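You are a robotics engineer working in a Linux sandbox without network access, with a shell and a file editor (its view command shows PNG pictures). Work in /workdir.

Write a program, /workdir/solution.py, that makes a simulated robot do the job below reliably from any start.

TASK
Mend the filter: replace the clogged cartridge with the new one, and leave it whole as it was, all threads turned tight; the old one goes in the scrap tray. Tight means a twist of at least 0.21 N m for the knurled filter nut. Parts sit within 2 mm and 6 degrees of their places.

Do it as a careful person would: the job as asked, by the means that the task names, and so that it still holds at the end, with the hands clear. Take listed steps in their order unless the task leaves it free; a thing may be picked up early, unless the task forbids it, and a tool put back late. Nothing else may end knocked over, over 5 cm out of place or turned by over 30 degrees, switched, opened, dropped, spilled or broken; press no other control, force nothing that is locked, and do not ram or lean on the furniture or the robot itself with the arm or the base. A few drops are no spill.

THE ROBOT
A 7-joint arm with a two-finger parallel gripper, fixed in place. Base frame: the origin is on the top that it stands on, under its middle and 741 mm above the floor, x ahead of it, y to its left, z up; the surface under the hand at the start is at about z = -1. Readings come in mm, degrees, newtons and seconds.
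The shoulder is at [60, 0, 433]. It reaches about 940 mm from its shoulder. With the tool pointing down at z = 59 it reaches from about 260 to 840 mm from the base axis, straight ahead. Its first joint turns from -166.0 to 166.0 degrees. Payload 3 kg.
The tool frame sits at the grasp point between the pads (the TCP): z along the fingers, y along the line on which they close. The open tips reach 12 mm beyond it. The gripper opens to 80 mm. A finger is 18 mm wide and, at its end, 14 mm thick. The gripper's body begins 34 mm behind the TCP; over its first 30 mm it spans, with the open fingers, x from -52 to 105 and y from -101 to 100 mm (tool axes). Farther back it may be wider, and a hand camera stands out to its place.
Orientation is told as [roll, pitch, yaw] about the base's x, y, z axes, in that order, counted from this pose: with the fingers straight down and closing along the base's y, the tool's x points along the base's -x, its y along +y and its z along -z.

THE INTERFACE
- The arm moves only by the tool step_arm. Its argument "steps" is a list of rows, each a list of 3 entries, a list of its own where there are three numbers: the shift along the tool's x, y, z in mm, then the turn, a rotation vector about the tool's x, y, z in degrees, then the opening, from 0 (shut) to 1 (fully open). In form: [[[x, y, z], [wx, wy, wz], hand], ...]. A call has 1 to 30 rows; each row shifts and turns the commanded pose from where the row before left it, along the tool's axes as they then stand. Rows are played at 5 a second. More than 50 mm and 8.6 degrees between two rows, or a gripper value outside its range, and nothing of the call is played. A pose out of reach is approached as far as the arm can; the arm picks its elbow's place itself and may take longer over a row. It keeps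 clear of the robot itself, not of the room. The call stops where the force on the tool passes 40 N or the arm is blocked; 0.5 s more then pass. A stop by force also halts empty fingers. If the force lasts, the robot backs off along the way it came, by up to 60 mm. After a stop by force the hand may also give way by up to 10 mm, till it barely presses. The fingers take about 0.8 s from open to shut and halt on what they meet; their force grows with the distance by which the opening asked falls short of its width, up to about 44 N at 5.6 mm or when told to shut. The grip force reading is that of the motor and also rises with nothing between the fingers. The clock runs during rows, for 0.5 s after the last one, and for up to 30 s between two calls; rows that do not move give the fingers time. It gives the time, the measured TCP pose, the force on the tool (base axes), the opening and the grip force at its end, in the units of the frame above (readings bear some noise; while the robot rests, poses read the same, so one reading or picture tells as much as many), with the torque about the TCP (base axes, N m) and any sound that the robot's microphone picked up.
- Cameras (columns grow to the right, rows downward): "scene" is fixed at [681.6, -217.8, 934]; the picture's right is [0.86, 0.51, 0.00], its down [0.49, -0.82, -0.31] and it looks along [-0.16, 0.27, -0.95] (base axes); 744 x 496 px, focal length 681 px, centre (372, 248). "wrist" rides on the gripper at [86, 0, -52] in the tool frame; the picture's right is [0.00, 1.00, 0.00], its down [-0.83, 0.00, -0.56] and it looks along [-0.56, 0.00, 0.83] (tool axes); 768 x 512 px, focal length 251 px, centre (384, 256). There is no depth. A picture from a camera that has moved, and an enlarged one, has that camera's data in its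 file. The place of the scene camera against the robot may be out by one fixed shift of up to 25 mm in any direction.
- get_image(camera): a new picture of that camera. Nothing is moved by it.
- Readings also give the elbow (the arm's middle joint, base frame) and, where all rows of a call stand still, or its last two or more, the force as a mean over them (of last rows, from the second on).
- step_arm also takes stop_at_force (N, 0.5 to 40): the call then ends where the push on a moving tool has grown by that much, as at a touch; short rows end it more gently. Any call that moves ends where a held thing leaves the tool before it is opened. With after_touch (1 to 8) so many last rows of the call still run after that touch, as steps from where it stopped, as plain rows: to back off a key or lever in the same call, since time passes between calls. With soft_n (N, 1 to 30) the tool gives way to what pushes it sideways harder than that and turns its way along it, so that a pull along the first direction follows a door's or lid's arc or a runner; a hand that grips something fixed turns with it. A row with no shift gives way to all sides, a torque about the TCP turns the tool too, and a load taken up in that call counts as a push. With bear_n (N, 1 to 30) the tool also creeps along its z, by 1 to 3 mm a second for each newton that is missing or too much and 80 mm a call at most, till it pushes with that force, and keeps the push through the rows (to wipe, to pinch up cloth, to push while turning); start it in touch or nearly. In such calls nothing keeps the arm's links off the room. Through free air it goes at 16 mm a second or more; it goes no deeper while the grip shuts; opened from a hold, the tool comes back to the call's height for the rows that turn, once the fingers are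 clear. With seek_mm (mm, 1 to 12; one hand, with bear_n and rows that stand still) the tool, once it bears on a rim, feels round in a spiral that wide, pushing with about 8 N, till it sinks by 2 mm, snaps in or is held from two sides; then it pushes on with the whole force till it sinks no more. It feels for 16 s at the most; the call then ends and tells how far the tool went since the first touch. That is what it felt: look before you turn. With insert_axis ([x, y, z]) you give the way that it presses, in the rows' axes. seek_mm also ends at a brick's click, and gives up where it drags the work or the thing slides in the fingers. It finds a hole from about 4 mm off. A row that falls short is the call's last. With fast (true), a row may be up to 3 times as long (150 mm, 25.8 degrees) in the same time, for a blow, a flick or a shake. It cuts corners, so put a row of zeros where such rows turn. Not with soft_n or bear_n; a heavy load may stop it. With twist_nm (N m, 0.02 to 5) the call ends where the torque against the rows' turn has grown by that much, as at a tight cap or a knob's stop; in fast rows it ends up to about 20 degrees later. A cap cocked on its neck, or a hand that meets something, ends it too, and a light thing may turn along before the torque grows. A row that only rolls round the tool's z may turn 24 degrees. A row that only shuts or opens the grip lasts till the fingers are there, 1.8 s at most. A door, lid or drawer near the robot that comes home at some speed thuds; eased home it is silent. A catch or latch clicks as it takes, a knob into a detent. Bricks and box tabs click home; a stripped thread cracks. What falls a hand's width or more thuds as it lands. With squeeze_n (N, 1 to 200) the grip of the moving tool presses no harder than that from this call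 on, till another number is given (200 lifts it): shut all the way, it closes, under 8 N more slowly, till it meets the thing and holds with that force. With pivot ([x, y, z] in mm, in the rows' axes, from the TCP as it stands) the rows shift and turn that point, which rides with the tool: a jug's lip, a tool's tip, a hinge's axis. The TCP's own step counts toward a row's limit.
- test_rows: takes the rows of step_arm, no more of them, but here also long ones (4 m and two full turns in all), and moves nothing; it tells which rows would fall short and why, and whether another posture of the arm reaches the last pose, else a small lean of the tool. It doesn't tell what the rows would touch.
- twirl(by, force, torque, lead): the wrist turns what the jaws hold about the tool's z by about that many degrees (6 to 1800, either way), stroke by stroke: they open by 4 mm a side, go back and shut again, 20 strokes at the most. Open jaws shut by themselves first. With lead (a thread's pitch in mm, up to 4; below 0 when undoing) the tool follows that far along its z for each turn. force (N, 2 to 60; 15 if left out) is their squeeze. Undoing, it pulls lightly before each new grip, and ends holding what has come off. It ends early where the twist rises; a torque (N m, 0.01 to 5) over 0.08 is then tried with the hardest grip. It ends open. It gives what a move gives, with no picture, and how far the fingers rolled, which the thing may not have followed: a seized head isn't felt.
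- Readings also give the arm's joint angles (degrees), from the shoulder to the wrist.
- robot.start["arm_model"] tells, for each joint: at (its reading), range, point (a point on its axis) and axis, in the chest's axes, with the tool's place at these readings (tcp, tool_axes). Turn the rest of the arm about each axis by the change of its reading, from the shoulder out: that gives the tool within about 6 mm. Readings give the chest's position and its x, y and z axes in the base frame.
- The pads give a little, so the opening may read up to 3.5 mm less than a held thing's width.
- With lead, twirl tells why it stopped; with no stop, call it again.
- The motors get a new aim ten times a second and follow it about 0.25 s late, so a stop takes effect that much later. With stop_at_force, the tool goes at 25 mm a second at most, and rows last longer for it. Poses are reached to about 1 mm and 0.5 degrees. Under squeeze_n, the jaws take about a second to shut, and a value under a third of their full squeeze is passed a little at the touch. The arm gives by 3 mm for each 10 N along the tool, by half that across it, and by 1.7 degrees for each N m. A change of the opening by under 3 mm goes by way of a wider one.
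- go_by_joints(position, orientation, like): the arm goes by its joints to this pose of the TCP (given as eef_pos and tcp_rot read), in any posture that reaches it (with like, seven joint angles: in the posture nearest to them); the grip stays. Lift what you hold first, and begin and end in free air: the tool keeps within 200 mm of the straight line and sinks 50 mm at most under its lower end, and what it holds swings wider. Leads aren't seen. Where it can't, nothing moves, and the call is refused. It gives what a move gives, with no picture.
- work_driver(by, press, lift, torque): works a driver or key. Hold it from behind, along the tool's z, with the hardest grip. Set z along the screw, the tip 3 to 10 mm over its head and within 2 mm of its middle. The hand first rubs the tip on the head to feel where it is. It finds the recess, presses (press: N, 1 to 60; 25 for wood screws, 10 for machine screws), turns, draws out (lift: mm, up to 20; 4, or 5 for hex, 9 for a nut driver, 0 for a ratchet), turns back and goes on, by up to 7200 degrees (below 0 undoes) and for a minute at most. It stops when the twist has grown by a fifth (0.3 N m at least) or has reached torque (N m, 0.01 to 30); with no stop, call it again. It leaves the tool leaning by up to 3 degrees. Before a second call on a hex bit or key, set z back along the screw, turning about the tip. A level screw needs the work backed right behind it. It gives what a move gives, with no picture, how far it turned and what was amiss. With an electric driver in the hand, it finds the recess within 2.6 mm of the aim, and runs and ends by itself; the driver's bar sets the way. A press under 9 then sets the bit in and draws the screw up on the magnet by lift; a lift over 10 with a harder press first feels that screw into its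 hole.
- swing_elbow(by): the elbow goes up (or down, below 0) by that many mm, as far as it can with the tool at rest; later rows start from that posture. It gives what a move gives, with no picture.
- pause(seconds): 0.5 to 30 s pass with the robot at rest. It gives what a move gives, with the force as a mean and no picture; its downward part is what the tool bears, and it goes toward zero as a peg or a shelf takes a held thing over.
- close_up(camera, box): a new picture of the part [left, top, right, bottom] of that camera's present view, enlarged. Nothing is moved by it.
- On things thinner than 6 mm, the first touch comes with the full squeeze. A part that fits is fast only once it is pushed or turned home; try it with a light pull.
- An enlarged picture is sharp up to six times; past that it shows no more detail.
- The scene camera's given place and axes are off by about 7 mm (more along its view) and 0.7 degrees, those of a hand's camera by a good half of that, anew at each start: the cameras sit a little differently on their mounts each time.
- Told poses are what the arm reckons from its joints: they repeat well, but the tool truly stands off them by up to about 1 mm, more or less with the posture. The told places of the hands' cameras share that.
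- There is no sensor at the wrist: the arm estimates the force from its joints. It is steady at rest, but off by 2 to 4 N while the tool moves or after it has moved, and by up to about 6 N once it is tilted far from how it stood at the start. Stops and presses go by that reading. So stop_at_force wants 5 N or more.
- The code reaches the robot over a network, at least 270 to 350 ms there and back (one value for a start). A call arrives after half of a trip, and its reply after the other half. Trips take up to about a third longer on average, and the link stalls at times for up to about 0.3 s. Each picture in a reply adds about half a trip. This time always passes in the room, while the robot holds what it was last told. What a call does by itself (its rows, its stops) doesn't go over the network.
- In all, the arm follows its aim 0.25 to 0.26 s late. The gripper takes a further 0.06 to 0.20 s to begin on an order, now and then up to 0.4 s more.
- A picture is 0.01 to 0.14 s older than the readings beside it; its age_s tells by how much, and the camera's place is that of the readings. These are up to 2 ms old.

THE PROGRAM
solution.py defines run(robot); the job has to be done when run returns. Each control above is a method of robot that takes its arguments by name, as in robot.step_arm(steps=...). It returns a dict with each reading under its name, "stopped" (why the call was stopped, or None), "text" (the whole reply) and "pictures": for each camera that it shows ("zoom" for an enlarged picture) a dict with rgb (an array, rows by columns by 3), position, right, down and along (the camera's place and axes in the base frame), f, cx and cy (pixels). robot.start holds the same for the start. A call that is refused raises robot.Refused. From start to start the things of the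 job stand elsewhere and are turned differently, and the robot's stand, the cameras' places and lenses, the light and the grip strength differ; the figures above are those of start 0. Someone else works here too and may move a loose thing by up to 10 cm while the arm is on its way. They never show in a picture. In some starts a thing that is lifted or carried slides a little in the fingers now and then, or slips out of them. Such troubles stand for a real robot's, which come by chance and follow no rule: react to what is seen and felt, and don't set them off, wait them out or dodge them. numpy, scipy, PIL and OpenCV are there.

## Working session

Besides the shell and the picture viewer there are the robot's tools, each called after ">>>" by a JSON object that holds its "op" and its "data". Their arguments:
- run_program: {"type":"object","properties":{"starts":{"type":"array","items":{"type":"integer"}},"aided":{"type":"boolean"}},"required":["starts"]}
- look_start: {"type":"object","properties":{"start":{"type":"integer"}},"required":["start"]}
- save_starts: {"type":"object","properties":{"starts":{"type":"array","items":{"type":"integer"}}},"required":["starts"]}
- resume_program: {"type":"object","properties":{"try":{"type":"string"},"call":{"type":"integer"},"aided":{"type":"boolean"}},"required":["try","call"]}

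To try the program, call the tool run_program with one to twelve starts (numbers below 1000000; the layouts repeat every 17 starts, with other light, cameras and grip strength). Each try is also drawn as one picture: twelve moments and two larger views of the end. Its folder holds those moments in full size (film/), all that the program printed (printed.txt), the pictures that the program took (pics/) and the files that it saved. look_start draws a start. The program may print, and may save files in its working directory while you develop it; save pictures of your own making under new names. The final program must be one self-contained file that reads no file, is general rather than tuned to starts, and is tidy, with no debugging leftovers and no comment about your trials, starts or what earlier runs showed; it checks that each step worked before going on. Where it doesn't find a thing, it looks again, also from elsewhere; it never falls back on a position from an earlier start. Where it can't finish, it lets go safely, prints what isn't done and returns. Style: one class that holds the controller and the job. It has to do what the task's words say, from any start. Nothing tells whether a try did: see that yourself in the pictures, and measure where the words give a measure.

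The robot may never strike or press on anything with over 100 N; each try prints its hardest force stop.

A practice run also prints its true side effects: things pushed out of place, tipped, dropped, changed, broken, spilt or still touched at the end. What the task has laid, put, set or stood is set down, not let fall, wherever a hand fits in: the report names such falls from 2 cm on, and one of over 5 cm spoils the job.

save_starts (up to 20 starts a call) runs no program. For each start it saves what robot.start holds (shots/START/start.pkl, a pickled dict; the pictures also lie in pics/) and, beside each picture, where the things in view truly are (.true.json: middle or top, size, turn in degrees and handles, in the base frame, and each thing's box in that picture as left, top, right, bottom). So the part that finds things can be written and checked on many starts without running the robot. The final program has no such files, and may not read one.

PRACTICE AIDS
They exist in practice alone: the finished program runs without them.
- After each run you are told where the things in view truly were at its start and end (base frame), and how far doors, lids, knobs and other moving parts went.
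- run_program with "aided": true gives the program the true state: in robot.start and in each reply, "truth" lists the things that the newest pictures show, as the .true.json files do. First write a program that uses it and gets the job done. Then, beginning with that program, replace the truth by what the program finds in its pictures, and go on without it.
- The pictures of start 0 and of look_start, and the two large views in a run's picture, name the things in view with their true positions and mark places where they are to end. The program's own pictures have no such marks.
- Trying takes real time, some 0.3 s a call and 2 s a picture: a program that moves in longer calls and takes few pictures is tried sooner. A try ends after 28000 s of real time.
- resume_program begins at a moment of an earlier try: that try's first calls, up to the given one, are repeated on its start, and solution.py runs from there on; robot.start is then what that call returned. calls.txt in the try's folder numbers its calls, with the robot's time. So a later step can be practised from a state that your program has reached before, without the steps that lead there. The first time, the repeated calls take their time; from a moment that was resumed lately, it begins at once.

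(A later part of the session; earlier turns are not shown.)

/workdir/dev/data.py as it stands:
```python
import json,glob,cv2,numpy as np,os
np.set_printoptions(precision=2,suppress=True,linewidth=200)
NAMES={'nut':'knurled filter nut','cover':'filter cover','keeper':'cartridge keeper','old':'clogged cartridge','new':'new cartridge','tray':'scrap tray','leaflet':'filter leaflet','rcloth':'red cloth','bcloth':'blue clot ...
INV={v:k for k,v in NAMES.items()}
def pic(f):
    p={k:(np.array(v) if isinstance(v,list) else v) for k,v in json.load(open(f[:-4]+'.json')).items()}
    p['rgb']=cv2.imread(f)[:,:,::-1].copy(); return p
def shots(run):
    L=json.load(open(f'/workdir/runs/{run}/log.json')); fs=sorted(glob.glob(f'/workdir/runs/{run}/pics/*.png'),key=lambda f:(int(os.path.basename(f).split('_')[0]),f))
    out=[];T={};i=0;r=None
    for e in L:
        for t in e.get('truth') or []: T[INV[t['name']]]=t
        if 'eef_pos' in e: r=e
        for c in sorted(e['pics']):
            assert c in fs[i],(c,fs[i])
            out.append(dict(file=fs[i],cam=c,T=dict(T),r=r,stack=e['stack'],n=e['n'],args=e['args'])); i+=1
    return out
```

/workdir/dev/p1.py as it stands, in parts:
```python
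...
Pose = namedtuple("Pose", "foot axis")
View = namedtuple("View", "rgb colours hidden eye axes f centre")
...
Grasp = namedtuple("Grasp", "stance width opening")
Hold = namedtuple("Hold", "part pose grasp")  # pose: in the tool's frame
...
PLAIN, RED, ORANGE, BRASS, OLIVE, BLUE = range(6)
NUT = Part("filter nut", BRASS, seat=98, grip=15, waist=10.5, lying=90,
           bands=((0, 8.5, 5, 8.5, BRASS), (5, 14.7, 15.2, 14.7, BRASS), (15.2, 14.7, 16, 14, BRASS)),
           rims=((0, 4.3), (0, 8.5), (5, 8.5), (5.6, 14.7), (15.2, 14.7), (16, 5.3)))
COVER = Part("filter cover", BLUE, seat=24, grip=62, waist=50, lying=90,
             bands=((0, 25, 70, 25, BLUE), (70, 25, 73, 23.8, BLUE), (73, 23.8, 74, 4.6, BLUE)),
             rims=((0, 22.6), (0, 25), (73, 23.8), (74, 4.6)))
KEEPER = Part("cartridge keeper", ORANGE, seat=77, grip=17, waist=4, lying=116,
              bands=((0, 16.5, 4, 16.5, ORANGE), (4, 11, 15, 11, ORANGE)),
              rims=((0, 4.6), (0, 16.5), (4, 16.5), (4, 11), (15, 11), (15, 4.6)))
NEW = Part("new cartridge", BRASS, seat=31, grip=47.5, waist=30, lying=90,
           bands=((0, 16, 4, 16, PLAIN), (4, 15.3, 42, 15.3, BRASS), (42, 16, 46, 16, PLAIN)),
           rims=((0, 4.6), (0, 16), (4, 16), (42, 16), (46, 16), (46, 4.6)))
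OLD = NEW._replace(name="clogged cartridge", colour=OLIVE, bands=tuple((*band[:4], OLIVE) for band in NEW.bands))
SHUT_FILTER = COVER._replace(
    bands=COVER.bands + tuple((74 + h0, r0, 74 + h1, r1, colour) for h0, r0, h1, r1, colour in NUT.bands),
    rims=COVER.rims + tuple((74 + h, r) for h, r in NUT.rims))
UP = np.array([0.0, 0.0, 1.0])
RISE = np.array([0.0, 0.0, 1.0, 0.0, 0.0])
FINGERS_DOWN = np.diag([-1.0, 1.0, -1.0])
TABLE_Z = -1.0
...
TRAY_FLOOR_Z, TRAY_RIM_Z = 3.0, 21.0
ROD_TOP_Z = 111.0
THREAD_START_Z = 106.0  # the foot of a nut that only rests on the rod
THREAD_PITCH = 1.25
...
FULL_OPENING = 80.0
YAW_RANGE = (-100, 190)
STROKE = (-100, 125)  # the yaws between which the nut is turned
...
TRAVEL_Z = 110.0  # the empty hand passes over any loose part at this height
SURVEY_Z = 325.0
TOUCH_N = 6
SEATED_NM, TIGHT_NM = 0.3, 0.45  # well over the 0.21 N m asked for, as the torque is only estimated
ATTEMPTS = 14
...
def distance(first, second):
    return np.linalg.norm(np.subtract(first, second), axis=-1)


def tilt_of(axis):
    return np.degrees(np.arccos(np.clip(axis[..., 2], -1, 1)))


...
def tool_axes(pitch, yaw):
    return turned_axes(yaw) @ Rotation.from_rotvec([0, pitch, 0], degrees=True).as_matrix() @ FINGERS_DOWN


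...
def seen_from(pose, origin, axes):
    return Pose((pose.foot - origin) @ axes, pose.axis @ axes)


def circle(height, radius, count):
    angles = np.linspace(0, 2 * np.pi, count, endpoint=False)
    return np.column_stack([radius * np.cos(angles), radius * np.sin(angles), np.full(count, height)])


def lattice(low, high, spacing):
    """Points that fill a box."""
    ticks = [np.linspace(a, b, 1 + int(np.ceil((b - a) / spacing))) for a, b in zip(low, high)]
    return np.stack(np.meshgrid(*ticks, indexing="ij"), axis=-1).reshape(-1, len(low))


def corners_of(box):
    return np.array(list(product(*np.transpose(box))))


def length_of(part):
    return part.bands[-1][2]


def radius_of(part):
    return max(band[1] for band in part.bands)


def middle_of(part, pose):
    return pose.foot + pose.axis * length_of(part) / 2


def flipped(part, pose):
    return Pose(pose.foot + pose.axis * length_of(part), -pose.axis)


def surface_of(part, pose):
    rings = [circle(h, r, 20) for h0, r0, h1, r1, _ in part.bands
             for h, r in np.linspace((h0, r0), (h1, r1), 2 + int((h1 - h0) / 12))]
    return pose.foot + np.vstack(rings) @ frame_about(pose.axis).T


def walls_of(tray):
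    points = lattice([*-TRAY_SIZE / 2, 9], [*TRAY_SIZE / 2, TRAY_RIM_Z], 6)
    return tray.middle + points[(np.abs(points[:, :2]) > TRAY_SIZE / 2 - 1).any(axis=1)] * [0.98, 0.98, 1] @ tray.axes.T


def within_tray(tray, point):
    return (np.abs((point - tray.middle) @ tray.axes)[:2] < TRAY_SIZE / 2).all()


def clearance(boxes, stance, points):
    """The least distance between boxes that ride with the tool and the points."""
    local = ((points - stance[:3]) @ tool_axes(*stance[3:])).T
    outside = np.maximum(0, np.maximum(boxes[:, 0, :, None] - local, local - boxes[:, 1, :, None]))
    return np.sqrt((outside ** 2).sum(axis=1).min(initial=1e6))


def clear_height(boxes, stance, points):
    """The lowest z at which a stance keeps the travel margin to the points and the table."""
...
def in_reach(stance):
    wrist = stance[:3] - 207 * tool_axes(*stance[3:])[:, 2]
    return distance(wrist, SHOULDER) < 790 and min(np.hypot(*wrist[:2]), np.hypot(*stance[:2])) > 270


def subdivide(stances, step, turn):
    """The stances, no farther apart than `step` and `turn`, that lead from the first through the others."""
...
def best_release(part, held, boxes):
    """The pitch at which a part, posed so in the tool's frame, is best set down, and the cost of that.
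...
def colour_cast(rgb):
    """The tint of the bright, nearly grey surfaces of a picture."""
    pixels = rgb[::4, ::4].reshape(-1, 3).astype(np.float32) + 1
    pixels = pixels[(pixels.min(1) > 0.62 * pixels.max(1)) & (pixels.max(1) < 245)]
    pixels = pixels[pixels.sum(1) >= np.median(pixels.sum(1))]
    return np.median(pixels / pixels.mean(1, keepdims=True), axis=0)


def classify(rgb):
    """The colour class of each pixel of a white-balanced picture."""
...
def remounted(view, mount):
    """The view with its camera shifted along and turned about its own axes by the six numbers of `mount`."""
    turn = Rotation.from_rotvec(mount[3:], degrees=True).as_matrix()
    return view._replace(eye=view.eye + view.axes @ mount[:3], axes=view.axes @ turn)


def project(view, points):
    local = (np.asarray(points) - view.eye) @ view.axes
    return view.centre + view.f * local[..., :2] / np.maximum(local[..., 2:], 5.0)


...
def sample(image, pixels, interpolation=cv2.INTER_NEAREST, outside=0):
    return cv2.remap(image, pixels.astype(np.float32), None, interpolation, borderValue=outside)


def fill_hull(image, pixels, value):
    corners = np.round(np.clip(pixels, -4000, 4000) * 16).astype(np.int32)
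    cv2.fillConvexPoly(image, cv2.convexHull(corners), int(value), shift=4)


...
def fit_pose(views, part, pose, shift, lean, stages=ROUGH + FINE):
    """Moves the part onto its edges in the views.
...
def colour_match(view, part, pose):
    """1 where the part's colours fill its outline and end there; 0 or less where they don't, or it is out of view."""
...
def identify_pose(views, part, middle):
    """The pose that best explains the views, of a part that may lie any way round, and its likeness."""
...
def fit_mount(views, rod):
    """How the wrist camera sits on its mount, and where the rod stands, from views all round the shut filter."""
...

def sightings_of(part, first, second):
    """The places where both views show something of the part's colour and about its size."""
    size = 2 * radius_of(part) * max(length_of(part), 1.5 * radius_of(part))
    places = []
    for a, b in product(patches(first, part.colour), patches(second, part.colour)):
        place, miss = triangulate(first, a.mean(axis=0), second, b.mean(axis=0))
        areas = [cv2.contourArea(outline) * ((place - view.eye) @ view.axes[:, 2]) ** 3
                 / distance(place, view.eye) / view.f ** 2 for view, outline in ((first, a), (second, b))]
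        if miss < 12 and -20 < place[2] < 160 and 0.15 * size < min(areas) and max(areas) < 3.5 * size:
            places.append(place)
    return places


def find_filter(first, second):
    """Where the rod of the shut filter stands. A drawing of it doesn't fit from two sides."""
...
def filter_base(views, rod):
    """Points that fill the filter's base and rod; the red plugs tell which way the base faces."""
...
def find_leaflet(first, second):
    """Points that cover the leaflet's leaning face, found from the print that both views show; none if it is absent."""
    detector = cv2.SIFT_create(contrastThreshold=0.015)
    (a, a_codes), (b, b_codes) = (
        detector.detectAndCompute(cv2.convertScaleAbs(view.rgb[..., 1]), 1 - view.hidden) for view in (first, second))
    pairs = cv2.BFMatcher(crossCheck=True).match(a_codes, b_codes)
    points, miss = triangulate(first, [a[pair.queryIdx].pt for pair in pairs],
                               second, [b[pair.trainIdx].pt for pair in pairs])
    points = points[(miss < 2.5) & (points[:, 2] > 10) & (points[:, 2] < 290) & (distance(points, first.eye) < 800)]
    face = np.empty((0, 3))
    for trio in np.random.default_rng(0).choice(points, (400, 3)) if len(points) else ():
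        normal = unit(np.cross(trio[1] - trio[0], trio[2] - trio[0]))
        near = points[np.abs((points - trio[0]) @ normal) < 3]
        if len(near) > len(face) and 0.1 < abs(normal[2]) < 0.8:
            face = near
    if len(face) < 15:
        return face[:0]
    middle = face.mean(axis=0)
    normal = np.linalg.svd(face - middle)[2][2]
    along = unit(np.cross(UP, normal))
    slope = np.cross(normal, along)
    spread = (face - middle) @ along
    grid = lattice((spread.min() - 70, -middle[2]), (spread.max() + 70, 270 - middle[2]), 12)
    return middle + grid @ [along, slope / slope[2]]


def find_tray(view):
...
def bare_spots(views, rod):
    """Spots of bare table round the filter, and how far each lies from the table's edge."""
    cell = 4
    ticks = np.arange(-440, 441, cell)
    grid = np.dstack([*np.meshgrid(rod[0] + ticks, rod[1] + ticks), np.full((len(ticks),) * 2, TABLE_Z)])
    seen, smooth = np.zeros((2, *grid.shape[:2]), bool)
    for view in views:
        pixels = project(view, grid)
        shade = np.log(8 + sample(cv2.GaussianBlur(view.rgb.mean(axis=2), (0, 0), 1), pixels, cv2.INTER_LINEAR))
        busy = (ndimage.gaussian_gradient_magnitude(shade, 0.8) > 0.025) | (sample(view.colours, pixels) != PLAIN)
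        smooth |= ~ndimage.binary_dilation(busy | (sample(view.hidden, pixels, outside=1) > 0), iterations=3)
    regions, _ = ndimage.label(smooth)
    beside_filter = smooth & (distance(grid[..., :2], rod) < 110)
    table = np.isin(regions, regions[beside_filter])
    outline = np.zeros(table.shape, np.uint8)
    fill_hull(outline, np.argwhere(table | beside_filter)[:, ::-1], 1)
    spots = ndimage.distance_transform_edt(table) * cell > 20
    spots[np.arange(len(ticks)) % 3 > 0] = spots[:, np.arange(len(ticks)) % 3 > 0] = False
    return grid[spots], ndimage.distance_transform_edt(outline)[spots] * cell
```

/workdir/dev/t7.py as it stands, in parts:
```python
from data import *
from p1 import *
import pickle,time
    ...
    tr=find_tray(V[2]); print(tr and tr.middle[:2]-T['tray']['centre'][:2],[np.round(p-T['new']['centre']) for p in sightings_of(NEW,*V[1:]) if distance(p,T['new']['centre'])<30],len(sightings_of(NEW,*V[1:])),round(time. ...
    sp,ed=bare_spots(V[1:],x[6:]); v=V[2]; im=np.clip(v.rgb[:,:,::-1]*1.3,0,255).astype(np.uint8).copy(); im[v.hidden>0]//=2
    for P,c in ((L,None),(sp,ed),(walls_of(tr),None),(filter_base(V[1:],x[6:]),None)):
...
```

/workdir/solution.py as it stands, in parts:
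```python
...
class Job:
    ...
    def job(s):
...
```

View /workdir/m.png

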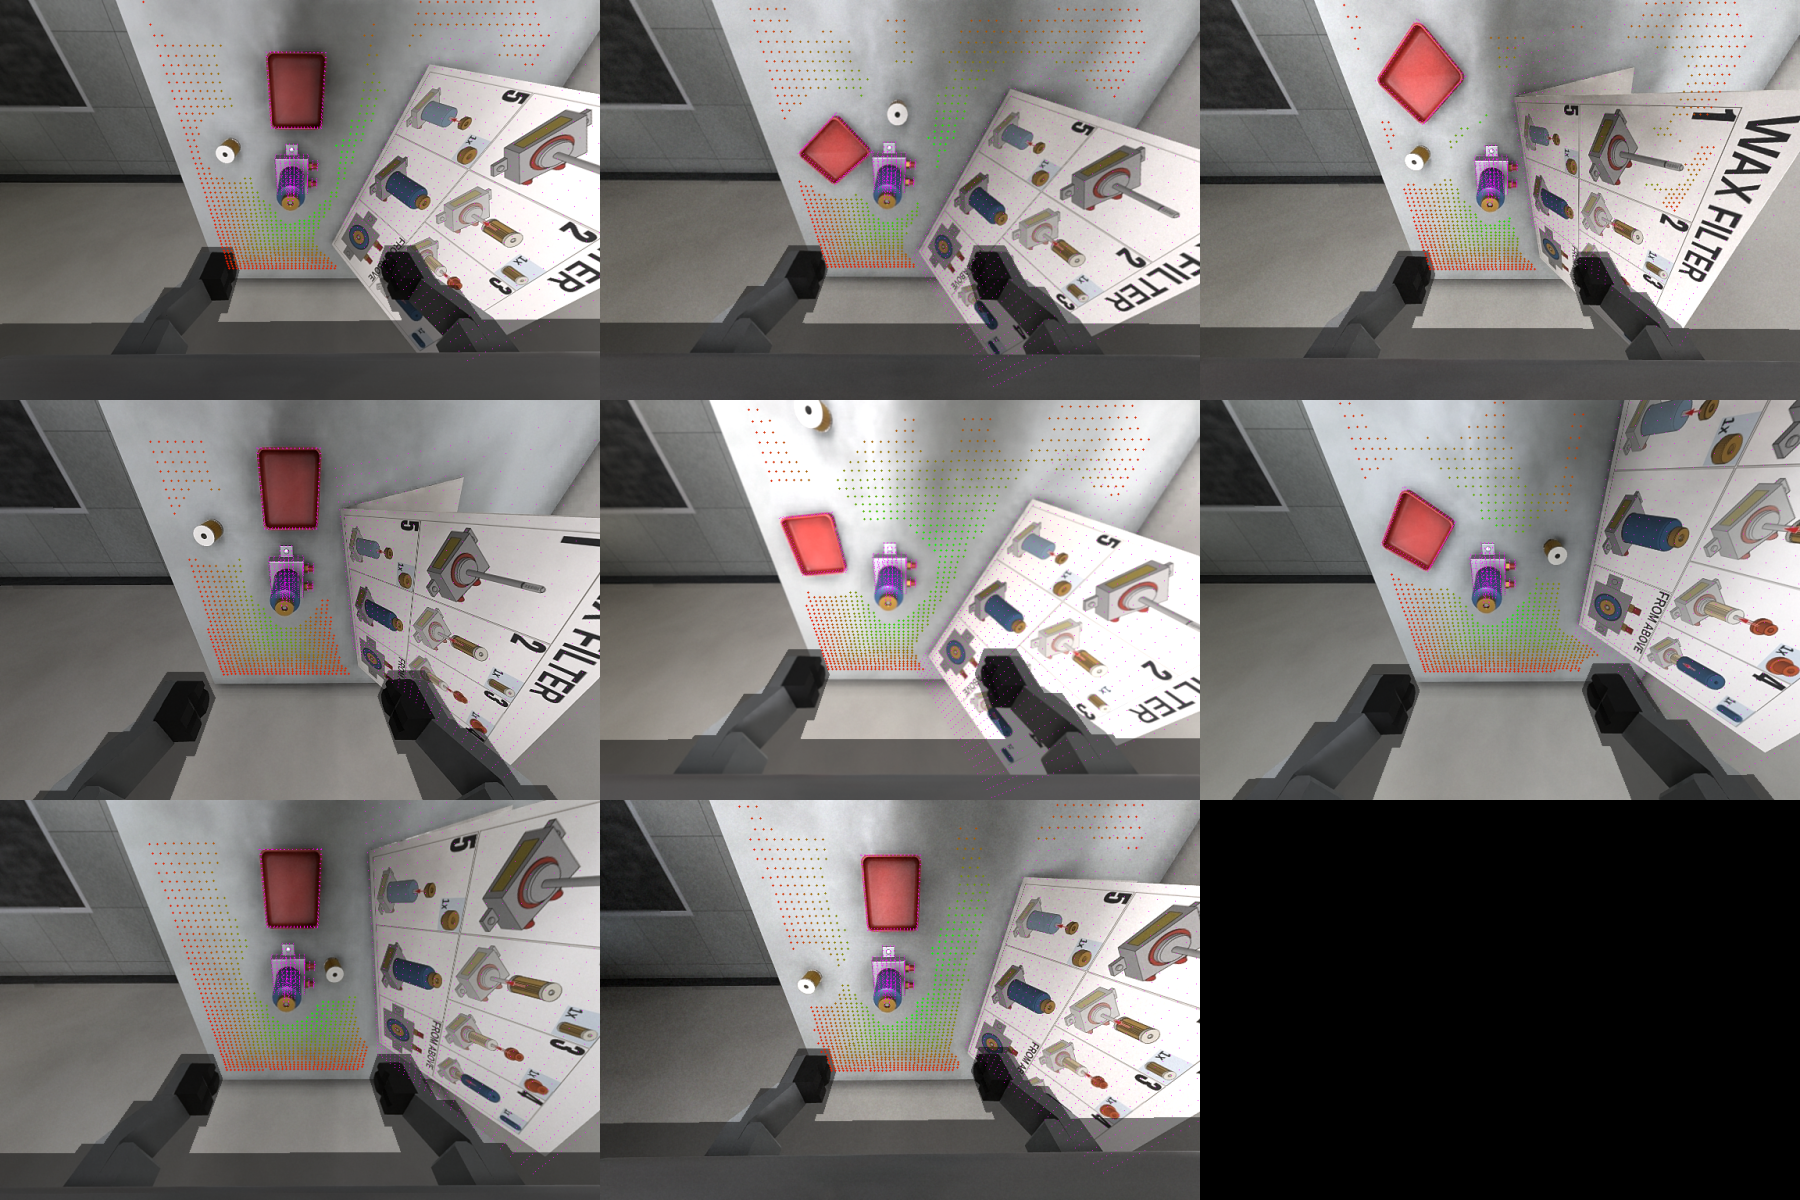

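```bash
cd /workdir/dev && python3 - <<'E'
s=open('p1.py').read()
def rep(a,b):
    global s
    assert a in s,a
    s=s.replace(a,b)
rep("grid = lattice((spread.min() - 70, -middle[2]), (spread.max() + 70, 270 - middle[2]), 12)",
    "extra = max(40, LEAFLET_WIDTH - np.ptp(spread))\n    grid = lattice((spread.min() - extra, -middle[2]), (spread.max() + extra, LEAFLET_TOP_Z - middle[2]), 12)")
rep("ROD_TOP_Z = 111.0\n","LEAFLET_WIDTH, LEAFLET_TOP_Z = 420.0, 270.0\nROD_TOP_Z = 111.0\n")
rep("points = points[(miss < 2.5) & (points[:, 2] > 10) & (points[:, 2] < 290) & (distance(points, first.eye) < 800)]",
    "points = points[(miss < 2.5) & (points[:, 2] > 10) & (points[:, 2] < LEAFLET_TOP_Z)]")
rep("if miss < 12 and -20 < place[2] < 160 and 0.15 * size < min(areas) and max(areas) < 3.5 * size:\n            places.append(place)",
    "if miss < 12 and -60 < place[2] < 160 and 0.12 * size < min(areas) and max(areas) < 3.5 * size:\n            way = (first.eye + second.eye) / 2 - place\n            places.append(place + way * max(0, TABLE_Z + 8 - place[2]) / way[2])")
rep("(ndimage.gaussian_gradient_magnitude(shade, 0.8) > 0.025)","(np.abs(ndimage.gaussian_laplace(shade, 1)) > 0.016)")
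rep("def sightings_of(",'''def without(view, points):
    """The view with the outline of these points hidden."""
    hidden = view.hidden.copy()
    ahead = points[(points - view.eye) @ view.axes[:, 2] > 20]
    if len(ahead):
        fill_hull(hidden, project(view, ahead), 1)
    return view._replace(hidden=hidden)


def sightings_of(''')
s+='''

class FilterJob:
    """The controller and the job.

    InterruptedError tells of a mishap, after which a step is begun anew; RuntimeError that the job can't go on.
    """

    def __init__(self, robot):
        self.robot = robot
        self.reading = robot.start
        self.stance, self.axes = self.measured()  # as commanded
        self.opening = FULL_OPENING
        self.hold = None

        picture = robot.start["pictures"]["wrist"]
        self.cast = colour_cast(picture["rgb"])
        self.mount = np.zeros(6)
        view = self.view_of(picture)
        self.camera = view._replace(eye=(view.eye - self.stance[:3]) @ self.axes, axes=self.axes.T @ view.axes)

        self.rod = self.tray = self.spots = self.edge_distances = None
        self.leaflet = self.base = np.empty((0, 3))
        self.poses = {}  # where each part that is not in the hand was last known to be
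        self.strayed = set()  # parts that have left that pose
        self.put_in_tray = False

    # Moving

    def measured(self):
        """The stance and the axes of the tool as they read."""
        x, y, z = self.reading["eef_pos"]
        roll, pitch, yaw = self.reading["tcp_rot"]
        winding = np.degrees(np.arctan2(y, x)) - self.reading["joint angles"][6]
        stance = np.array([x, y, z, pitch, yaw + 360 * round((winding - yaw) / 360)])
        return stance, Rotation.from_euler("xyz", [roll, pitch, yaw], degrees=True).as_matrix() @ FINGERS_DOWN

    def rows_through(self, stances):
        rows, position, axes = [], self.stance[:3], self.axes
        for stance in stances:
            turn = Rotation.from_matrix(axes.T @ tool_axes(*stance[3:])).as_rotvec(degrees=True)
            shift = (stance[:3] - position) @ axes
            rows.append([shift.round(4).tolist(), turn.round(4).tolist(), float(self.opening / FULL_OPENING)])
            position, axes = stance[:3], tool_axes(*stance[3:])
        return rows

    def move(self, *stances, step=25, turn=7.5, **options):
        """Moves through the stances. Tells whether a touch or a twist that the options ask for ended the move."""
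        path = subdivide([self.stance, *stances], step, turn)
        for first in range(0, len(path), 30):
            leg = path[first:first + 30]
            self.reading = self.robot.step_arm(steps=self.rows_through(leg), **options)
            stopped = self.reading["stopped"]
            reached, axes = self.measured()
            if stopped and "row's line" in stopped:
                way = leg[-1] - self.stance
                self.stance = self.stance + way * ((reached - self.stance) @ way) / max(way @ way, 1e-9)
                self.axes = tool_axes(*self.stance[3:])
            elif stopped or "out of reach" in self.reading["text"] or distance(reached, leg[-1]) > 4:
                self.stance, self.axes = reached, axes
            else:
                self.stance, self.axes = leg[-1], tool_axes(*leg[-1][3:])
            self.check_hold()
            if stopped and options:
                return True
            if stopped or distance(reached, leg[-1]) > 10:
                raise InterruptedError(f"the arm fell short ({stopped or 'out of reach'})")
        return False

    def move_to_height(self, z, **options):
        return self.move(np.r_[self.stance[:2], z, self.stance[3:]], **options)

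    def roll_to(self, yaw, rise=0.0, turn=20, **options):
        return self.move(np.r_[self.stance[:4], yaw] + rise * RISE, turn=turn, **options)

    def stay(self, **options):
        self.reading = self.robot.step_arm(steps=[[[0, 0, 0], [0, 0, 0], float(self.opening / FULL_OPENING)]], **options)

    def set_opening(self, opening):
        self.opening = opening
        self.stay()

    def hand_boxes(self, opening):
        """The fingers, the gripper's body, the wrist and the camera, as boxes in the tool's frame."""
        eye = remounted(self.camera, self.mount).eye
        return np.array([*finger_boxes(opening), ((-35, -102, -105), (35, 102, -35)), ((-52, -55, -270), (52, 55, -50)),
                         (eye + (-14, -18, -30), eye + (12, 18, 10)), ((0, -22, -115), eye + (30, 22, -10))])

    def moving_boxes(self):
        if self.hold is None:
            return self.hand_boxes(self.opening)
        surface = surface_of(self.hold.part, self.hold.pose)
        return np.array([*self.hand_boxes(self.hold.grasp.width), (surface.min(axis=0), surface.max(axis=0))])

    def obstacles(self, but=None):
        things = [surface_of(part, pose) for part, pose in self.poses.items() if part not in (but, *self.strayed)]
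        return np.vstack([self.leaflet, self.base, *things] + ([walls_of(self.tray)] if self.tray else []))

    def travel(self, target):
        """Goes to the stance, or as close above it as is clear. A held part is kept as low as the way allows."""
        boxes, points = self.moving_boxes(), self.obstacles()
        path = np.vstack([self.stance, subdivide([self.stance, np.r_[target[:2], self.stance[2], target[3:]]], 9, 5)])
        heights = np.array([clear_height(boxes, stance, points) for stance in path])
        end = np.r_[target[:2], max(target[2], heights[-1]), target[3:]]
        if self.hold is None and len(path) > 3:
            heights = np.maximum(heights, np.linspace(self.stance[2], end[2], len(path)).clip(TRAVEL_Z))
        heights = np.minimum(np.maximum.accumulate(heights).clip(self.stance[2]),
                             np.maximum.accumulate(heights[::-1])[::-1].clip(end[2]))
        order = np.arange(len(path))
        path[:, 2] = (heights - 22 * np.abs(order[:, None] - order)).max(axis=1)
        if path[0, 2] > self.stance[2] + 5:
            self.move(path[0], step=18)
        self.move(*path, end, step=28 if self.hold else 40)

    def first_in_reach(self, stances):
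        """The number of the first of the stances that the arm can come down to, or None."""
        for number, stance in enumerate(stances[:25]):
            above = np.r_[stance[:2], max(stance[2], TRAVEL_Z), stance[3:]]
            rows = self.rows_through(subdivide([self.stance, above, stance], 80, 25))
            if not rows or "would fall short" not in self.robot.test_rows(steps=rows):
                return number
        return None

    # Seeing

    def view_of(self, picture):
        rgb = (picture["rgb"] / self.cast).astype(np.float32)
        axes = Rotation.from_matrix(np.column_stack([picture[key] for key in ("right", "down", "along")])).as_matrix()
        view = View(rgb, classify(rgb), np.zeros(rgb.shape[:2], np.uint8), np.array(picture["position"]), axes,
                    picture["f"], np.array([picture["cx"], picture["cy"]]) - 0.5)
        view = remounted(view, self.mount)
        stance, tool = self.measured()
        for box in (*finger_boxes(self.reading["width"] - 1), ((-35, -102, -60), (35, 102, -35))):
            fill_hull(view.hidden, project(view, stance[:3] + corners_of(box) @ tool.T), 1)
        return view

    def look(self):
        return self.view_of(self.robot.get_image(camera="wrist")["pictures"]["wrist"])

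    def look_closely(self, point, radius):
        """An enlarged view of all within `radius` of the point."""
        stance, tool = self.measured()
        camera = remounted(self.camera, self.mount)
        pixels = project(camera, (point - stance[:3]) @ tool + np.outer([-radius, radius], camera.axes[:, 1]))
        size = np.array(camera.colours.shape[::-1])
        half = size / 2 * np.clip(distance(*pixels) / size[1], 1 / 6, 1)
        middle = np.clip(pixels.mean(axis=0), half, size - half)
        box = np.r_[middle - half, middle + half].round().astype(int).tolist()
        return self.view_of(self.robot.close_up(camera="wrist", box=box)["pictures"]["zoom"])

    def views_from(self, place, offsets, look):
        """The views that `look` gives from stances about a place, as far as the arm gets there."""
        for offset in offsets:
            stance = np.r_[place[:2], 0, 0, 0] + offset
            away = np.hypot(*stance[:2])
            stance[:2] *= np.clip(away, 340, 790) / away
            try:
                self.travel(stance)
            except InterruptedError:
                if self.opening == 0:
                    raise
            yield look()

    def confirm(self, part, pose, shift=5, lean=3):
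        """The exact pose of a part that is about in the given one, or None where a close look doesn't show it so."""
        view = self.look_closely(middle_of(part, pose), 0.45 * length_of(part) + 24)
        found = fit_pose([view], part, pose, shift, lean)
        close = distance(middle_of(part, found), middle_of(part, pose)) < 12
        return found if close and likeness([view], part, found) > 0.5 else None

    def examine(self, part, place):
        """Looks at a place from three sides; the pose of the part if that is what lies there."""
        z = place[2] + length_of(part) / 2 + 60
        yaws = (-70, 40, 150) if self.stance[4] < 40 else (150, 40, -70)
        views = list(self.views_from(place, [(0, 0, z, 0, yaw) for yaw in yaws],
                                     lambda: self.look_closely(place, 0.45 * length_of(part) + 36)))
        pose, score = identify_pose(views, part, place)
        if part in (NEW, OLD) and pose.axis[2] < 0:
            pose = flipped(part, pose)
        return pose if score > 0.5 else None

    def search(self, part):
        """Finds a part wherever it has got to, looking from ever other places."""
        last = middle_of(part, self.poses[part]) if part in self.poses else np.r_[self.rod, 0]
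        alike = [surface_of(other, pose) for other, pose in self.poses.items()
                 if other.colour == part.colour and other not in (part, *self.strayed)]
        known = cKDTree(np.vstack([self.base[self.base[:, 2] < 20], *alike]))
        views, examined = [], []
        for view in self.views_from(last, LOOKOUTS, self.look):
            view = without(view, self.leaflet[self.leaflet[:, 2] > 10])
            places = [place for other in views for place in sightings_of(part, view, other)]
            views.append(view)
            for place in sorted(places, key=lambda place: distance(place, last)):
                if known.query(place)[0] > 11 and all(distance(place, other) > 15 for other in examined):
                    examined.append(place)
                    pose = self.examine(part, place)
                    if pose:
                        return pose
        raise RuntimeError(f"the {part.name} is nowhere to be seen")

    def locate(self, part):
        """Where the part is now."""
        pose = None
        if part in self.poses and part not in self.strayed:
            middle = middle_of(part, self.poses[part])
            yaw = self.stance[4] if distance(middle[:2], self.stance[:2]) < 30 else 0
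            hover = (0, 0, middle[2] + length_of(part) / 2 + 40, 0, yaw)
            pose = next(self.views_from(middle, [hover], lambda: self.confirm(part, self.poses[part])))
        if pose is None:
            self.strayed.add(part)
            pose = self.search(part)
            self.strayed.discard(part)
        self.poses[part] = pose
        return pose

    def locate_tray(self):
        place = self.tray.middle if self.tray else self.rod
        for view in self.views_from(place, ((40, 0, 190, 0, 0),) + LOOKOUTS, self.look):
            tray = find_tray(view)
            if tray:
                self.tray = tray
                return
        raise RuntimeError("the scrap tray is nowhere to be seen")

    def survey(self):
        """Finds the filter and its surroundings, and measures the camera's mount on the filter."""
        views, rod = [], None
        sweep = [(x, y, SURVEY_Z, 0, 0) for x, y in ((0, 0), (60, -80), (60, 150), (180, -200), (180, 0), (180, 200))]
        for view in self.views_from(np.array([np.hypot(*self.stance[:2]), 0]), sweep, self.look):
            rod = find_filter(views[-1], view) if views else None
            views.append(view)
            if rod is not None:
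                break
        else:
            raise RuntimeError("the filter is nowhere to be seen")

        overview = list(self.views_from(rod, [(-160, -60, SURVEY_Z, 0, 0), (-70, -30, SURVEY_Z, 0, 0)], self.look))
        self.map_out(overview, rod)
        round_it = [(0, 0, 230, 0, 0), (0, -60, 150, 0, 0)] + [(0, 0, 142, 0, yaw) for yaw in (180, 90, 0, -100)]
        views = list(self.views_from(rod, round_it, lambda: self.look_closely(np.r_[rod, 80], 60)))
        mount, rod = fit_mount(views, rod)
        seat = Pose(np.r_[rod, COVER.seat], UP)
        if np.mean([colour_match(remounted(view, mount), SHUT_FILTER, seat) for view in views]) < 0.7:
            return False
        self.mount = self.mount + mount
        self.map_out([remounted(view, mount) for view in overview], rod)
        return True

    def map_out(self, views, rod):
        self.rod = rod
        self.poses.update({part: self.seat_of(part) for part in (OLD, KEEPER, COVER, NUT)})
        self.base = filter_base(views, rod)
        self.leaflet = find_leaflet(*views)
        self.tray = find_tray(views[1]) or find_tray(views[0])
        self.spots, self.edge_distances = bare_spots([without(view, self.leaflet) for view in views], rod)

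    def seat_of(self, part):
        return Pose(np.r_[self.rod, part.seat], UP)

    def on_rod(self, pose):
        return distance(pose.foot[:2], self.rod) < 5 and tilt_of(pose.axis) < 20

    # Taking hold and letting go

    def check_hold(self):
        if self.hold and ("left the tool" in self.reading["text"] or self.reading["width"] < self.hold.grasp.width / 2):
            part = self.hold.part
            self.let_go()
            self.strayed.add(part)
            raise InterruptedError(f"the {part.name} slipped out of the fingers")

    def held_pose(self):
        stance, tool = self.measured()
        return Pose(stance[:3] + tool @ self.hold.pose.foot, tool @ self.hold.pose.axis)

    def measure_hold(self):
        """Looks how the part sits in the fingers."""
        pose = self.confirm(self.hold.part, self.held_pose(), lean=10)
        if pose is None:
            raise InterruptedError(f"the {self.hold.part.name} doesn't sit in the fingers as it should")
        stance, tool = self.measured()
        self.hold = self.hold._replace(pose=seen_from(pose, stance[:3], tool))

    def holds_from_above(self):
        part, pose, _ = self.hold
        return tilt_of(-pose.axis) < 7 and abs(pose.foot[0]) < 5 and -3 < pose.foot[2] - part.grip < 8

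    def let_go(self):
        hold = self.hold
        self.poses[hold.part], self.hold = self.held_pose(), None
        self.set_opening(hold.grasp.opening)

    def grasps(self, part, pose):
        """The ways to take the part that keep the hand clear, each with its merit for standing the part upright."""
        tilt, heading = tilt_of(pose.axis), np.degrees(np.arctan2(pose.axis[1], pose.axis[0]))
        spacing = 15 if not 12 < tilt < 168 else 90 if 55 < tilt < 125 else 180
        yaws = np.arange(-360, 361, spacing) + (heading if spacing > 15 else 0)
        surface, points = surface_of(part, pose), self.obstacles(but=part)
        points = points[distance(points, pose.foot) < 380]
        floor = TRAY_FLOOR_Z if self.tray and within_tray(self.tray, pose.foot) else TABLE_Z
        for yaw, pitch, play in product(yaws[yaws == np.clip(yaws, *YAW_RANGE)], range(-40, 56, 5), (16, 6)):
            tool = tool_axes(pitch, yaw)
            sides = np.percentile(surface @ tool[:, 1], [0, 100])
            opening = min(sides[1] - sides[0] + play, FULL_OPENING)
            boxes = self.hand_boxes(opening)
            from_above = tilt < 12 and pitch == 0
            if from_above:
                tcp, off_centre = pose.foot + part.grip * pose.axis, 0
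            else:
                tcp = pose.foot + part.waist * pose.axis - 3 * tool[:, 2]
                tcp += (sides.mean() - tcp @ tool[:, 1]) * tool[:, 1]
                lowest = tcp[2] + min((corners_of(box) @ tool[2]).min() for box in boxes)
                diagonal = tool @ [np.clip(pitch / 25, -1, 1), 0, -1]
                off_centre = max(0, floor + 1.5 - lowest) / diagonal[2]
                tcp += off_centre * diagonal
            stance = np.r_[tcp, pitch, yaw]
            if off_centre < 7.5 and in_reach(stance) and clearance(boxes, stance, surface) > 1:
                room = clearance(boxes, stance, points)
                if room > 1.5:
                    _, cost = best_release(part, seen_from(pose, tcp, tool), boxes)
                    merit = 15 * from_above + min(room, 12) + play / 3 - cost - off_centre / 2
                    yield merit - 0.03 * abs(pitch) - 0.02 * abs(yaw), Grasp(stance, sides[1] - sides[0], opening), pose

    def take(self, part):
        """Takes hold of a part that has just been located, and lifts it a little."""
        poses = [self.poses[part]] + ([flipped(part, self.poses[part])] if part in (NEW, OLD) else [])
        options = sorted((option for pose in poses if tilt_of(pose.axis) < 120 or len(poses) == 1
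                          for option in self.grasps(part, pose)), key=lambda option: -option[0])
        choice = self.first_in_reach([grasp.stance for _, grasp, _ in options])
        if choice is None:
            raise RuntimeError(f"the {part.name} lies where the hand can't take it")
        _, grasp, pose = options[choice]

        self.opening = grasp.opening
        self.travel(grasp.stance + 28 * RISE)
        if abs(self.reading["width"] - self.opening) > 2:
            self.stay()
        touched = self.move(grasp.stance, stop_at_force=TOUCH_N + 2) and self.stance[2] > grasp.stance[2] + 3
        found = None if touched else self.confirm(part, pose)
        if found is None or distance(middle_of(part, found), middle_of(part, pose)) > 6:
            self.strayed.add(part)
            raise InterruptedError(f"the {part.name} isn't where it was seen")
        shift = (middle_of(part, found) - middle_of(part, pose) + grasp.stance[:3] - self.measured()[0][:3])[:2]
        if np.hypot(*shift) > 1.2:
            self.move(self.stance + np.r_[shift, 0, 0, 0])
        self.close_on(part, found)
        self.move_to_height(self.stance[2] + 10, step=5)
        self.measure_hold()

    def close_on(self, part, pose):
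        opening = self.opening
        self.set_opening(0)
        if self.reading["width"] < 3:
            self.set_opening(opening)
            self.strayed.add(part)
            raise InterruptedError(f"the fingers missed the {part.name}")
        stance, tool = self.measured()
        self.hold = Hold(part, seen_from(pose, stance[:3], tool), Grasp(stance, self.reading["width"], opening))
        del self.poses[part]

    def free_spots(self):
        """The best spots of the table for a part, and their merits: roomy, near the filter and far from the edge."""
        room, _ = cKDTree(self.obstacles()[:, :2]).query(self.spots[:, :2])
        away = np.hypot(*self.spots[:, :2].T)
        merits = (np.minimum(room, 60) / 2 + np.minimum(self.edge_distances, 880 - away).clip(0, 200) / 10
                  - distance(self.spots[:, :2], self.rod) / 20 - np.abs(away - away.clip(380, 770)))
        if not self.holds_from_above():
            merits += np.minimum(room, 100) / 3 - np.abs(away - 560) / 10
        best = np.argsort(-merits)[:60]
        return self.spots[best], merits[best]

    def tray_spots(self):
        offsets = lattice((-20, -10, TRAY_FLOOR_Z), (20, 10, TRAY_FLOOR_Z), 10)
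        return self.tray.middle + offsets @ self.tray.axes.T, -np.hypot(*offsets[:, :2].T) / 3

    def plan_set_down(self, spots, merits):
        """The spot, and the stance in which the held part touches it."""
        part, held, grasp = self.hold
        boxes = np.array([*self.hand_boxes(grasp.opening), self.moving_boxes()[-1]])
        pitch, _ = best_release(part, held, boxes[:-1])
        points, options = self.obstacles(), []
        for yaw in range(-90, 181, 30):
            tool = tool_axes(pitch, yaw)
            contact = np.r_[tool[:2] @ middle_of(part, held), (surface_of(part, held) @ tool[2]).min()]
            for spot, merit in zip(spots, merits):
                stance = np.r_[spot - contact, pitch, yaw]
                room = clearance(boxes, stance, points) if in_reach(stance) else 0
                if room > 4:
                    beyond_top = distance(points, spot + 20 * UP + 90 * tool @ held.axis).min()
                    options.append((merit + min(room, 20) + min(beyond_top, 50) / 5 - 0.06 * abs(yaw), spot, stance))
        options.sort(key=lambda option: -option[0])
        choice = self.first_in_reach([stance for _, _, stance in options[::1 if abs(pitch) < 10 else 4]])
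        if choice is None:
            raise RuntimeError(f"there is no room to set the {part.name} down")
        return options[::1 if abs(pitch) < 10 else 4][choice][1:]

    def set_down(self, spots, merits, ground=PLAIN):
        """Sets the held part down on the best spot; keeps hold of it and tells so if that turns out not to be free."""
        part = self.hold.part
        spot, stance = self.plan_set_down(spots, merits)
        self.travel(stance + 14 * RISE)
        view = without(self.look(), surface_of(part, self.held_pose()))
        ring = project(view, [spot + circle(0, radius_of(part) + 9, 60)])
        colours = sample(view.colours, ring)[sample(view.hidden, ring, outside=1) == 0]
        if (colours != ground).sum() > 0.3 * len(colours) + 2:
            keep = distance(self.spots, spot) > 60
            self.spots, self.edge_distances = self.spots[keep], self.edge_distances[keep]
            return False
        touched = self.move(stance - 8 * RISE, step=2.5, stop_at_force=TOUCH_N)
        self.let_go()
        if not touched or tilt_of(self.poses[part].axis) > 10:
            self.strayed.add(part)
        self.move_to_height(self.stance[2] + 35, step=12)
        return True

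    def put_on_table(self):
        for _ in range(4):
            if self.set_down(*self.free_spots()):
                return
        raise RuntimeError(f"there is no free spot for the {self.hold.part.name}")

    # Working at the rod

    def stance_over_rod(self, z):
        """The stance in which the held part stands upright on the rod's axis, with its foot at z."""
        held = self.hold.pose
        pitch = np.degrees(np.arctan2(held.axis[0], -held.axis[2]))
        return np.r_[np.r_[self.rod, z] - tool_axes(pitch, 0) @ held.foot, pitch, 0]

    def slide_on(self):
        """Lowers the held part along the rod till it rests."""
        part = self.hold.part
        rest = THREAD_START_Z if part is NUT else part.seat
        self.travel(self.stance_over_rod(ROD_TOP_Z))
        self.move(self.stance_over_rod(ROD_TOP_Z + 6), step=8)
        self.measure_hold()
        if tilt_of(-self.hold.pose.axis) > 12:
            raise InterruptedError(f"the {part.name} has turned in the fingers")
        self.move(self.stance_over_rod(ROD_TOP_Z + 3))
        for _ in range(4):
            self.move_to_height(self.stance_over_rod(rest - 6)[2], step=3, stop_at_force=TOUCH_N)
            self.measure_hold()
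            if self.held_pose().foot[2] < rest + 2.5:
                return
            self.stay(bear_n=8, seek_mm=4)
            self.stance, self.axes = self.measured()
            self.check_hold()
        raise InterruptedError(f"the {part.name} catches on the rod")

    def nut_height(self):
        """The z of the foot of the nut on the rod, seen between the open fingers."""
        pose = self.confirm(NUT, self.poses[NUT], lean=1)
        if pose is None or not self.on_rod(pose):
            self.strayed.add(NUT)
            raise InterruptedError("the filter nut has left the rod")
        self.poses[NUT] = pose
        return pose.foot[2]

    def grip_nut(self, yaw):
        """Takes a new grip on the nut on the rod at this yaw; gives the z of its foot."""
        self.roll_to(yaw)
        height = self.nut_height()
        self.move(np.r_[self.rod, height + NUT.grip, 0, yaw])
        self.close_on(NUT, self.poses[NUT])
        return height

    def reach_round_nut(self):
        self.opening = 2 * radius_of(NUT) + 14
        stance = np.r_[self.rod, self.poses[NUT].foot[2] + NUT.grip, 0, np.clip(self.stance[4], *STROKE)]
        self.travel(stance + 20 * RISE)
        if self.move(stance, stop_at_force=TOUCH_N + 2):
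            raise InterruptedError("the fingers met something over the filter nut")

    def unscrew_nut(self):
        """Undoes the nut stroke by stroke, till a light pull lifts it off."""
        self.reach_round_nut()
        for _ in range(20):
            height = self.grip_nut(STROKE[0])
            self.roll_to(STROKE[1])
            if height > THREAD_START_Z - 2:
                z = self.stance[2]
                if not self.move_to_height(z + 9, step=2, stop_at_force=TOUCH_N):
                    self.measure_hold()
                    return
                self.move_to_height(z)
            self.let_go()
        raise RuntimeError("the filter nut doesn't come off")

    def screw_nut(self):
        """Runs the nut down stroke by stroke and turns it tight. Tells whether it is tight on the cover."""
        self.reach_round_nut()
        for _ in range(18):
            height = self.grip_nut(STROKE[1])
            self.move_to_height(self.stance[2] - 1)
            seated = self.roll_to(STROKE[0], turn=15, twist_nm=SEATED_NM)
            self.let_go()
            if seated:
                break
        for _ in range(2):
            self.move(np.r_[self.rod, self.stance[2], 0, self.stance[4]])
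            height = self.grip_nut(30)
            if height > NUT.seat + 2:
                self.let_go()
                return False
            self.roll_to(-30, turn=3, twist_nm=TIGHT_NM)
            self.let_go()
        return True

    # The job

    def set_aside(self, part):
        pose = self.locate(part)
        if tilt_of(pose.axis) < 10 and pose.foot[2] < TABLE_Z + 3 and not within_tray(self.tray, pose.foot):
            return True
        if part is NUT and self.on_rod(pose):
            self.unscrew_nut()
        else:
            self.take(part)
        self.put_on_table()
        return False

    def scrap(self, part):
        pose = self.locate(part)
        self.locate_tray()
        if within_tray(self.tray, middle_of(part, pose)) and surface_of(part, pose)[:, 2].min() < TRAY_FLOOR_Z + 4:
            return True
        self.take(part)
        for _ in range(3):
            if self.set_down(*self.tray_spots(), ground=RED):
                return False
            self.locate_tray()
        raise InterruptedError("there is no free spot in the scrap tray")

    def fit(self, part):
        pose = self.locate(part)
        if part is NUT and self.on_rod(pose) and pose.foot[2] < THREAD_START_Z + 2.5:
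            if self.screw_nut():
                return True
            self.unscrew_nut()
        elif self.on_rod(pose) and pose.foot[2] < part.seat + 3.5:
            self.poses[part] = self.seat_of(part)
            return True
        else:
            self.take(part)
        if self.holds_from_above():
            self.slide_on()
            if part is NUT:
                self.roll_to(STROKE[0], rise=-0.5, turn=7.5)
            self.let_go()
        else:
            self.put_on_table()
        return False

    def free_hand(self):
        """Sets down whatever is held and rises clear."""
        if self.hold:
            part = self.hold.part
            self.put_on_table()
            self.strayed.add(part)
        self.travel(np.r_[self.stance[:2], TRAVEL_Z, self.stance[3:]])

    def persist(self, step):
        """Repeats a step till it finds its work done."""
        troubled = False
        for _ in range(ATTEMPTS):
            try:
                if troubled:
                    self.free_hand()
                troubled = False
                if step():
                    return
            except (InterruptedError, self.robot.Refused) as mishap:
                print(f"Trying again: {mishap}.")
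                troubled = True
        raise RuntimeError("too many attempts failed")

    def withdraw(self):
        try:
            self.free_hand()
        except (InterruptedError, RuntimeError, self.robot.Refused):
            self.hold = None
            if self.opening == 0:
                self.move_to_height(TABLE_Z, step=4, stop_at_force=TOUCH_N)
                self.set_opening(min(self.reading["width"] + 12, FULL_OPENING))
        next(self.views_from(self.stance, [(0, 0, SURVEY_Z, 0, 0)], lambda: None))

    def run(self):
        steps = [("find the filter", self.survey),
                 ("find the new cartridge", lambda: self.locate(NEW)),
                 ("take off the nut", lambda: self.set_aside(NUT)),
                 ("take off the cover", lambda: self.set_aside(COVER)),
                 ("take off the keeper", lambda: self.set_aside(KEEPER)),
                 ("put the clogged cartridge in the scrap tray", lambda: self.scrap(OLD)),
                 ("fit the new cartridge", lambda: self.fit(NEW)),
                 ("fit the keeper", lambda: self.fit(KEEPER)),
                 ("fit the cover", lambda: self.fit(COVER)),
                 ("screw the nut on tight", lambda: self.fit(NUT)),
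                 ("check that the clogged cartridge is still in the tray", lambda: self.scrap(OLD))]
        for number, (_, step) in enumerate(steps):
            try:
                self.persist(step)
            except RuntimeError as reason:
                print(f"Stopped, as {reason}. Not done: {'; '.join(name for name, _ in steps[number:])}.")
                break
        else:
            print("The filter is mended.")
        self.withdraw()


def run(robot):
    FilterJob(robot).run()
'''
rep("def clearance(",'''def finger_boxes(opening):
    """The fingers as boxes in the tool's frame."""
    inner = opening / 2
    finger = np.array([((-9.5, inner, -10), (9.5, inner + 14.5, 12)), ((-11, inner + 2, -24), (11, inner + 21, -10)),
                       ((-11, inner + 2, -40), (11, inner + 28, -24))])
    return np.vstack([finger, np.sort(finger * [1, -1, 1], axis=1)])


def clearance(''')
rep("TOUCH_N = 6\n","""LOOKOUTS = ((-130, -70, 280, 0, 0), (-130, 60, 280, 0, 0), (-20, -130, 250, 0, 90), (70, -20, 250, 0, 180),
            (-330, -40, 280, 0, 0), (0, 70, 280, 0, -90), (-150, -100, 280, 0, 180), (130, -60, 250, 0, 0),
            (-260, 120, 320, 0, 45))  # stances about a place from which to look for a thing
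TOUCH_N = 6
""")
open('main.py','w').write(s)
E
cat > devwrap.py <<'E'


# ---- development logger
import json as _json, inspect as _inspect, traceback as _tb
np.set_printoptions(precision=1, suppress=True, linewidth=200)
_N={NUT:'knurled filter nut',COVER:'filter cover',KEEPER:'cartridge keeper',OLD:'clogged cartridge',NEW:'new cartridge'}
_TR=[]
class _Log:
    def __init__(s, robot):
        s._r = robot; s.start = robot.start; s.Refused = robot.Refused; s.log = []; s.n = 0; s.T={}; s.t=0
        s._add('start', {}, robot.start)
    def _add(s, name, k, r):
        e = {a: b for a, b in r.items() if a not in ('pictures', 'text', 'arm_model', 'chest axes', 'chest position')}
        if e.get('truth'):
            e['truth'] = [t for t in e['truth'] if 'centre' in t]; s.T.update({t['name']:t for t in e['truth']})
        e.update(n=s.n, call=name, args={a: b for a, b in k.items() if a != 'steps'}, rows=len(k.get('steps', [])), pics=list(r.get('pictures', {})),
                 stack=[f.function for f in _inspect.stack(0)[2:12] if 'solution' in f.filename and f.function[0] not in '_<'])
        s.t=r.get('time',s.t); s.log.append(e); s.n += 1
        if 'seek_mm' in k: _TR.append(f'{s.n-1} t{s.t:.0f} SEEK '+r['text'].split('chest axes')[1][55:260].replace('\n',' '))
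        if 'twist_nm' in k: _TR.append(f"{s.n-1} t{s.t:.0f} twist {k['twist_nm']} {bool(r['stopped'])} yaw {r['tcp_rot'][2]} tq {r['ft_torque'][2]} grip {r['gripper_force']}")
        if r.get('heard'): _TR.append(f"{s.n-1} t{s.t:.0f} HEARD {r['heard']}")
    def __getattr__(s, name):
        def _f(**k):
            r = getattr(s._r, name)(**k); s._add(name, k, r); return r
        return _f
_like=likeness; _last=[0]
def likeness(views,part,pose):
    v=_like(views,part,pose); _last.append(v); return v
def _wrap(name):
    f=getattr(FilterJob,name)
    def _g(s,*a,**k):
        L=s.robot; d=' '.join(x.name for x in a if isinstance(x,Part))
        if name not in('confirm','examine'): _TR.append(f'{L.n-1} t{L.t:.0f} > {name} {d}')
        del _last[:]
        try: r=f(s,*a,**k)
        except Exception as e:
            if not hasattr(e,'_seen'): e._seen=1; _TR.append(f'{L.n-1} t{L.t:.0f} EXC {e} at {s.measured()[0]}')
            raise
        if name in('confirm','examine'):
            t=L.T.get(_N[a[0]]); m=f'{L.n-1} t{L.t:.0f}   {name} {d} like {max(_last):.2f} '
            m+='NONE' if r is None else f'mid {middle_of(a[0],r)} tilt {tilt_of(r.axis):.1f}'
            if t: m+=f" | true {t['centre']} {t['tilt']}" if r is None else f" | err {middle_of(a[0],r)-t['centre']} {t['tilt']}"
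            _TR.append(m)
        if name=='survey': _TR.append(f'mount {s.mount} rod {s.rod} leaflet {len(s.leaflet)} spots {len(s.spots)} tray {s.tray and s.tray.middle}'); L.log[0].update(mount=s.mount,cast=s.cast,rod=s.rod)
        if name in('close_on','let_go'): _TR[-1]+=f" {s.measured()[0]} w {s.reading['width']}"
        return r
    setattr(FilterJob,name,_g)
for _n in 'survey confirm examine search take set_down slide_on unscrew_nut screw_nut close_on let_go locate_tray free_hand nudge'.split():
    if hasattr(FilterJob,_n): _wrap(_n)
_run = run
def run(robot):
    L = _Log(robot)
    try: _run(L)
    finally:
        _json.dump(L.log, open('log.json', 'w'), default=lambda o: o.tolist()); open('trace.txt','w').write('\n'.join(_TR)+'\n')
E
sed -i 's/from p1 import/from main import/; s/bare_spots(V\[1:\]/bare_spots([without(v,L) for v in V[1:]]/' t7.py && python3 t7.py >/dev/null && cat main.py devwrap.py > ../solution.py; python3 -c "
import cv2; a=cv2.imread('/workdir/m.png'); cv2.imwrite('/workdir/m.png',cv2.resize(a,None,fx=.75,fy=.75,interpolation=cv2.INTER_AREA))"
```

```text
(no output)
```

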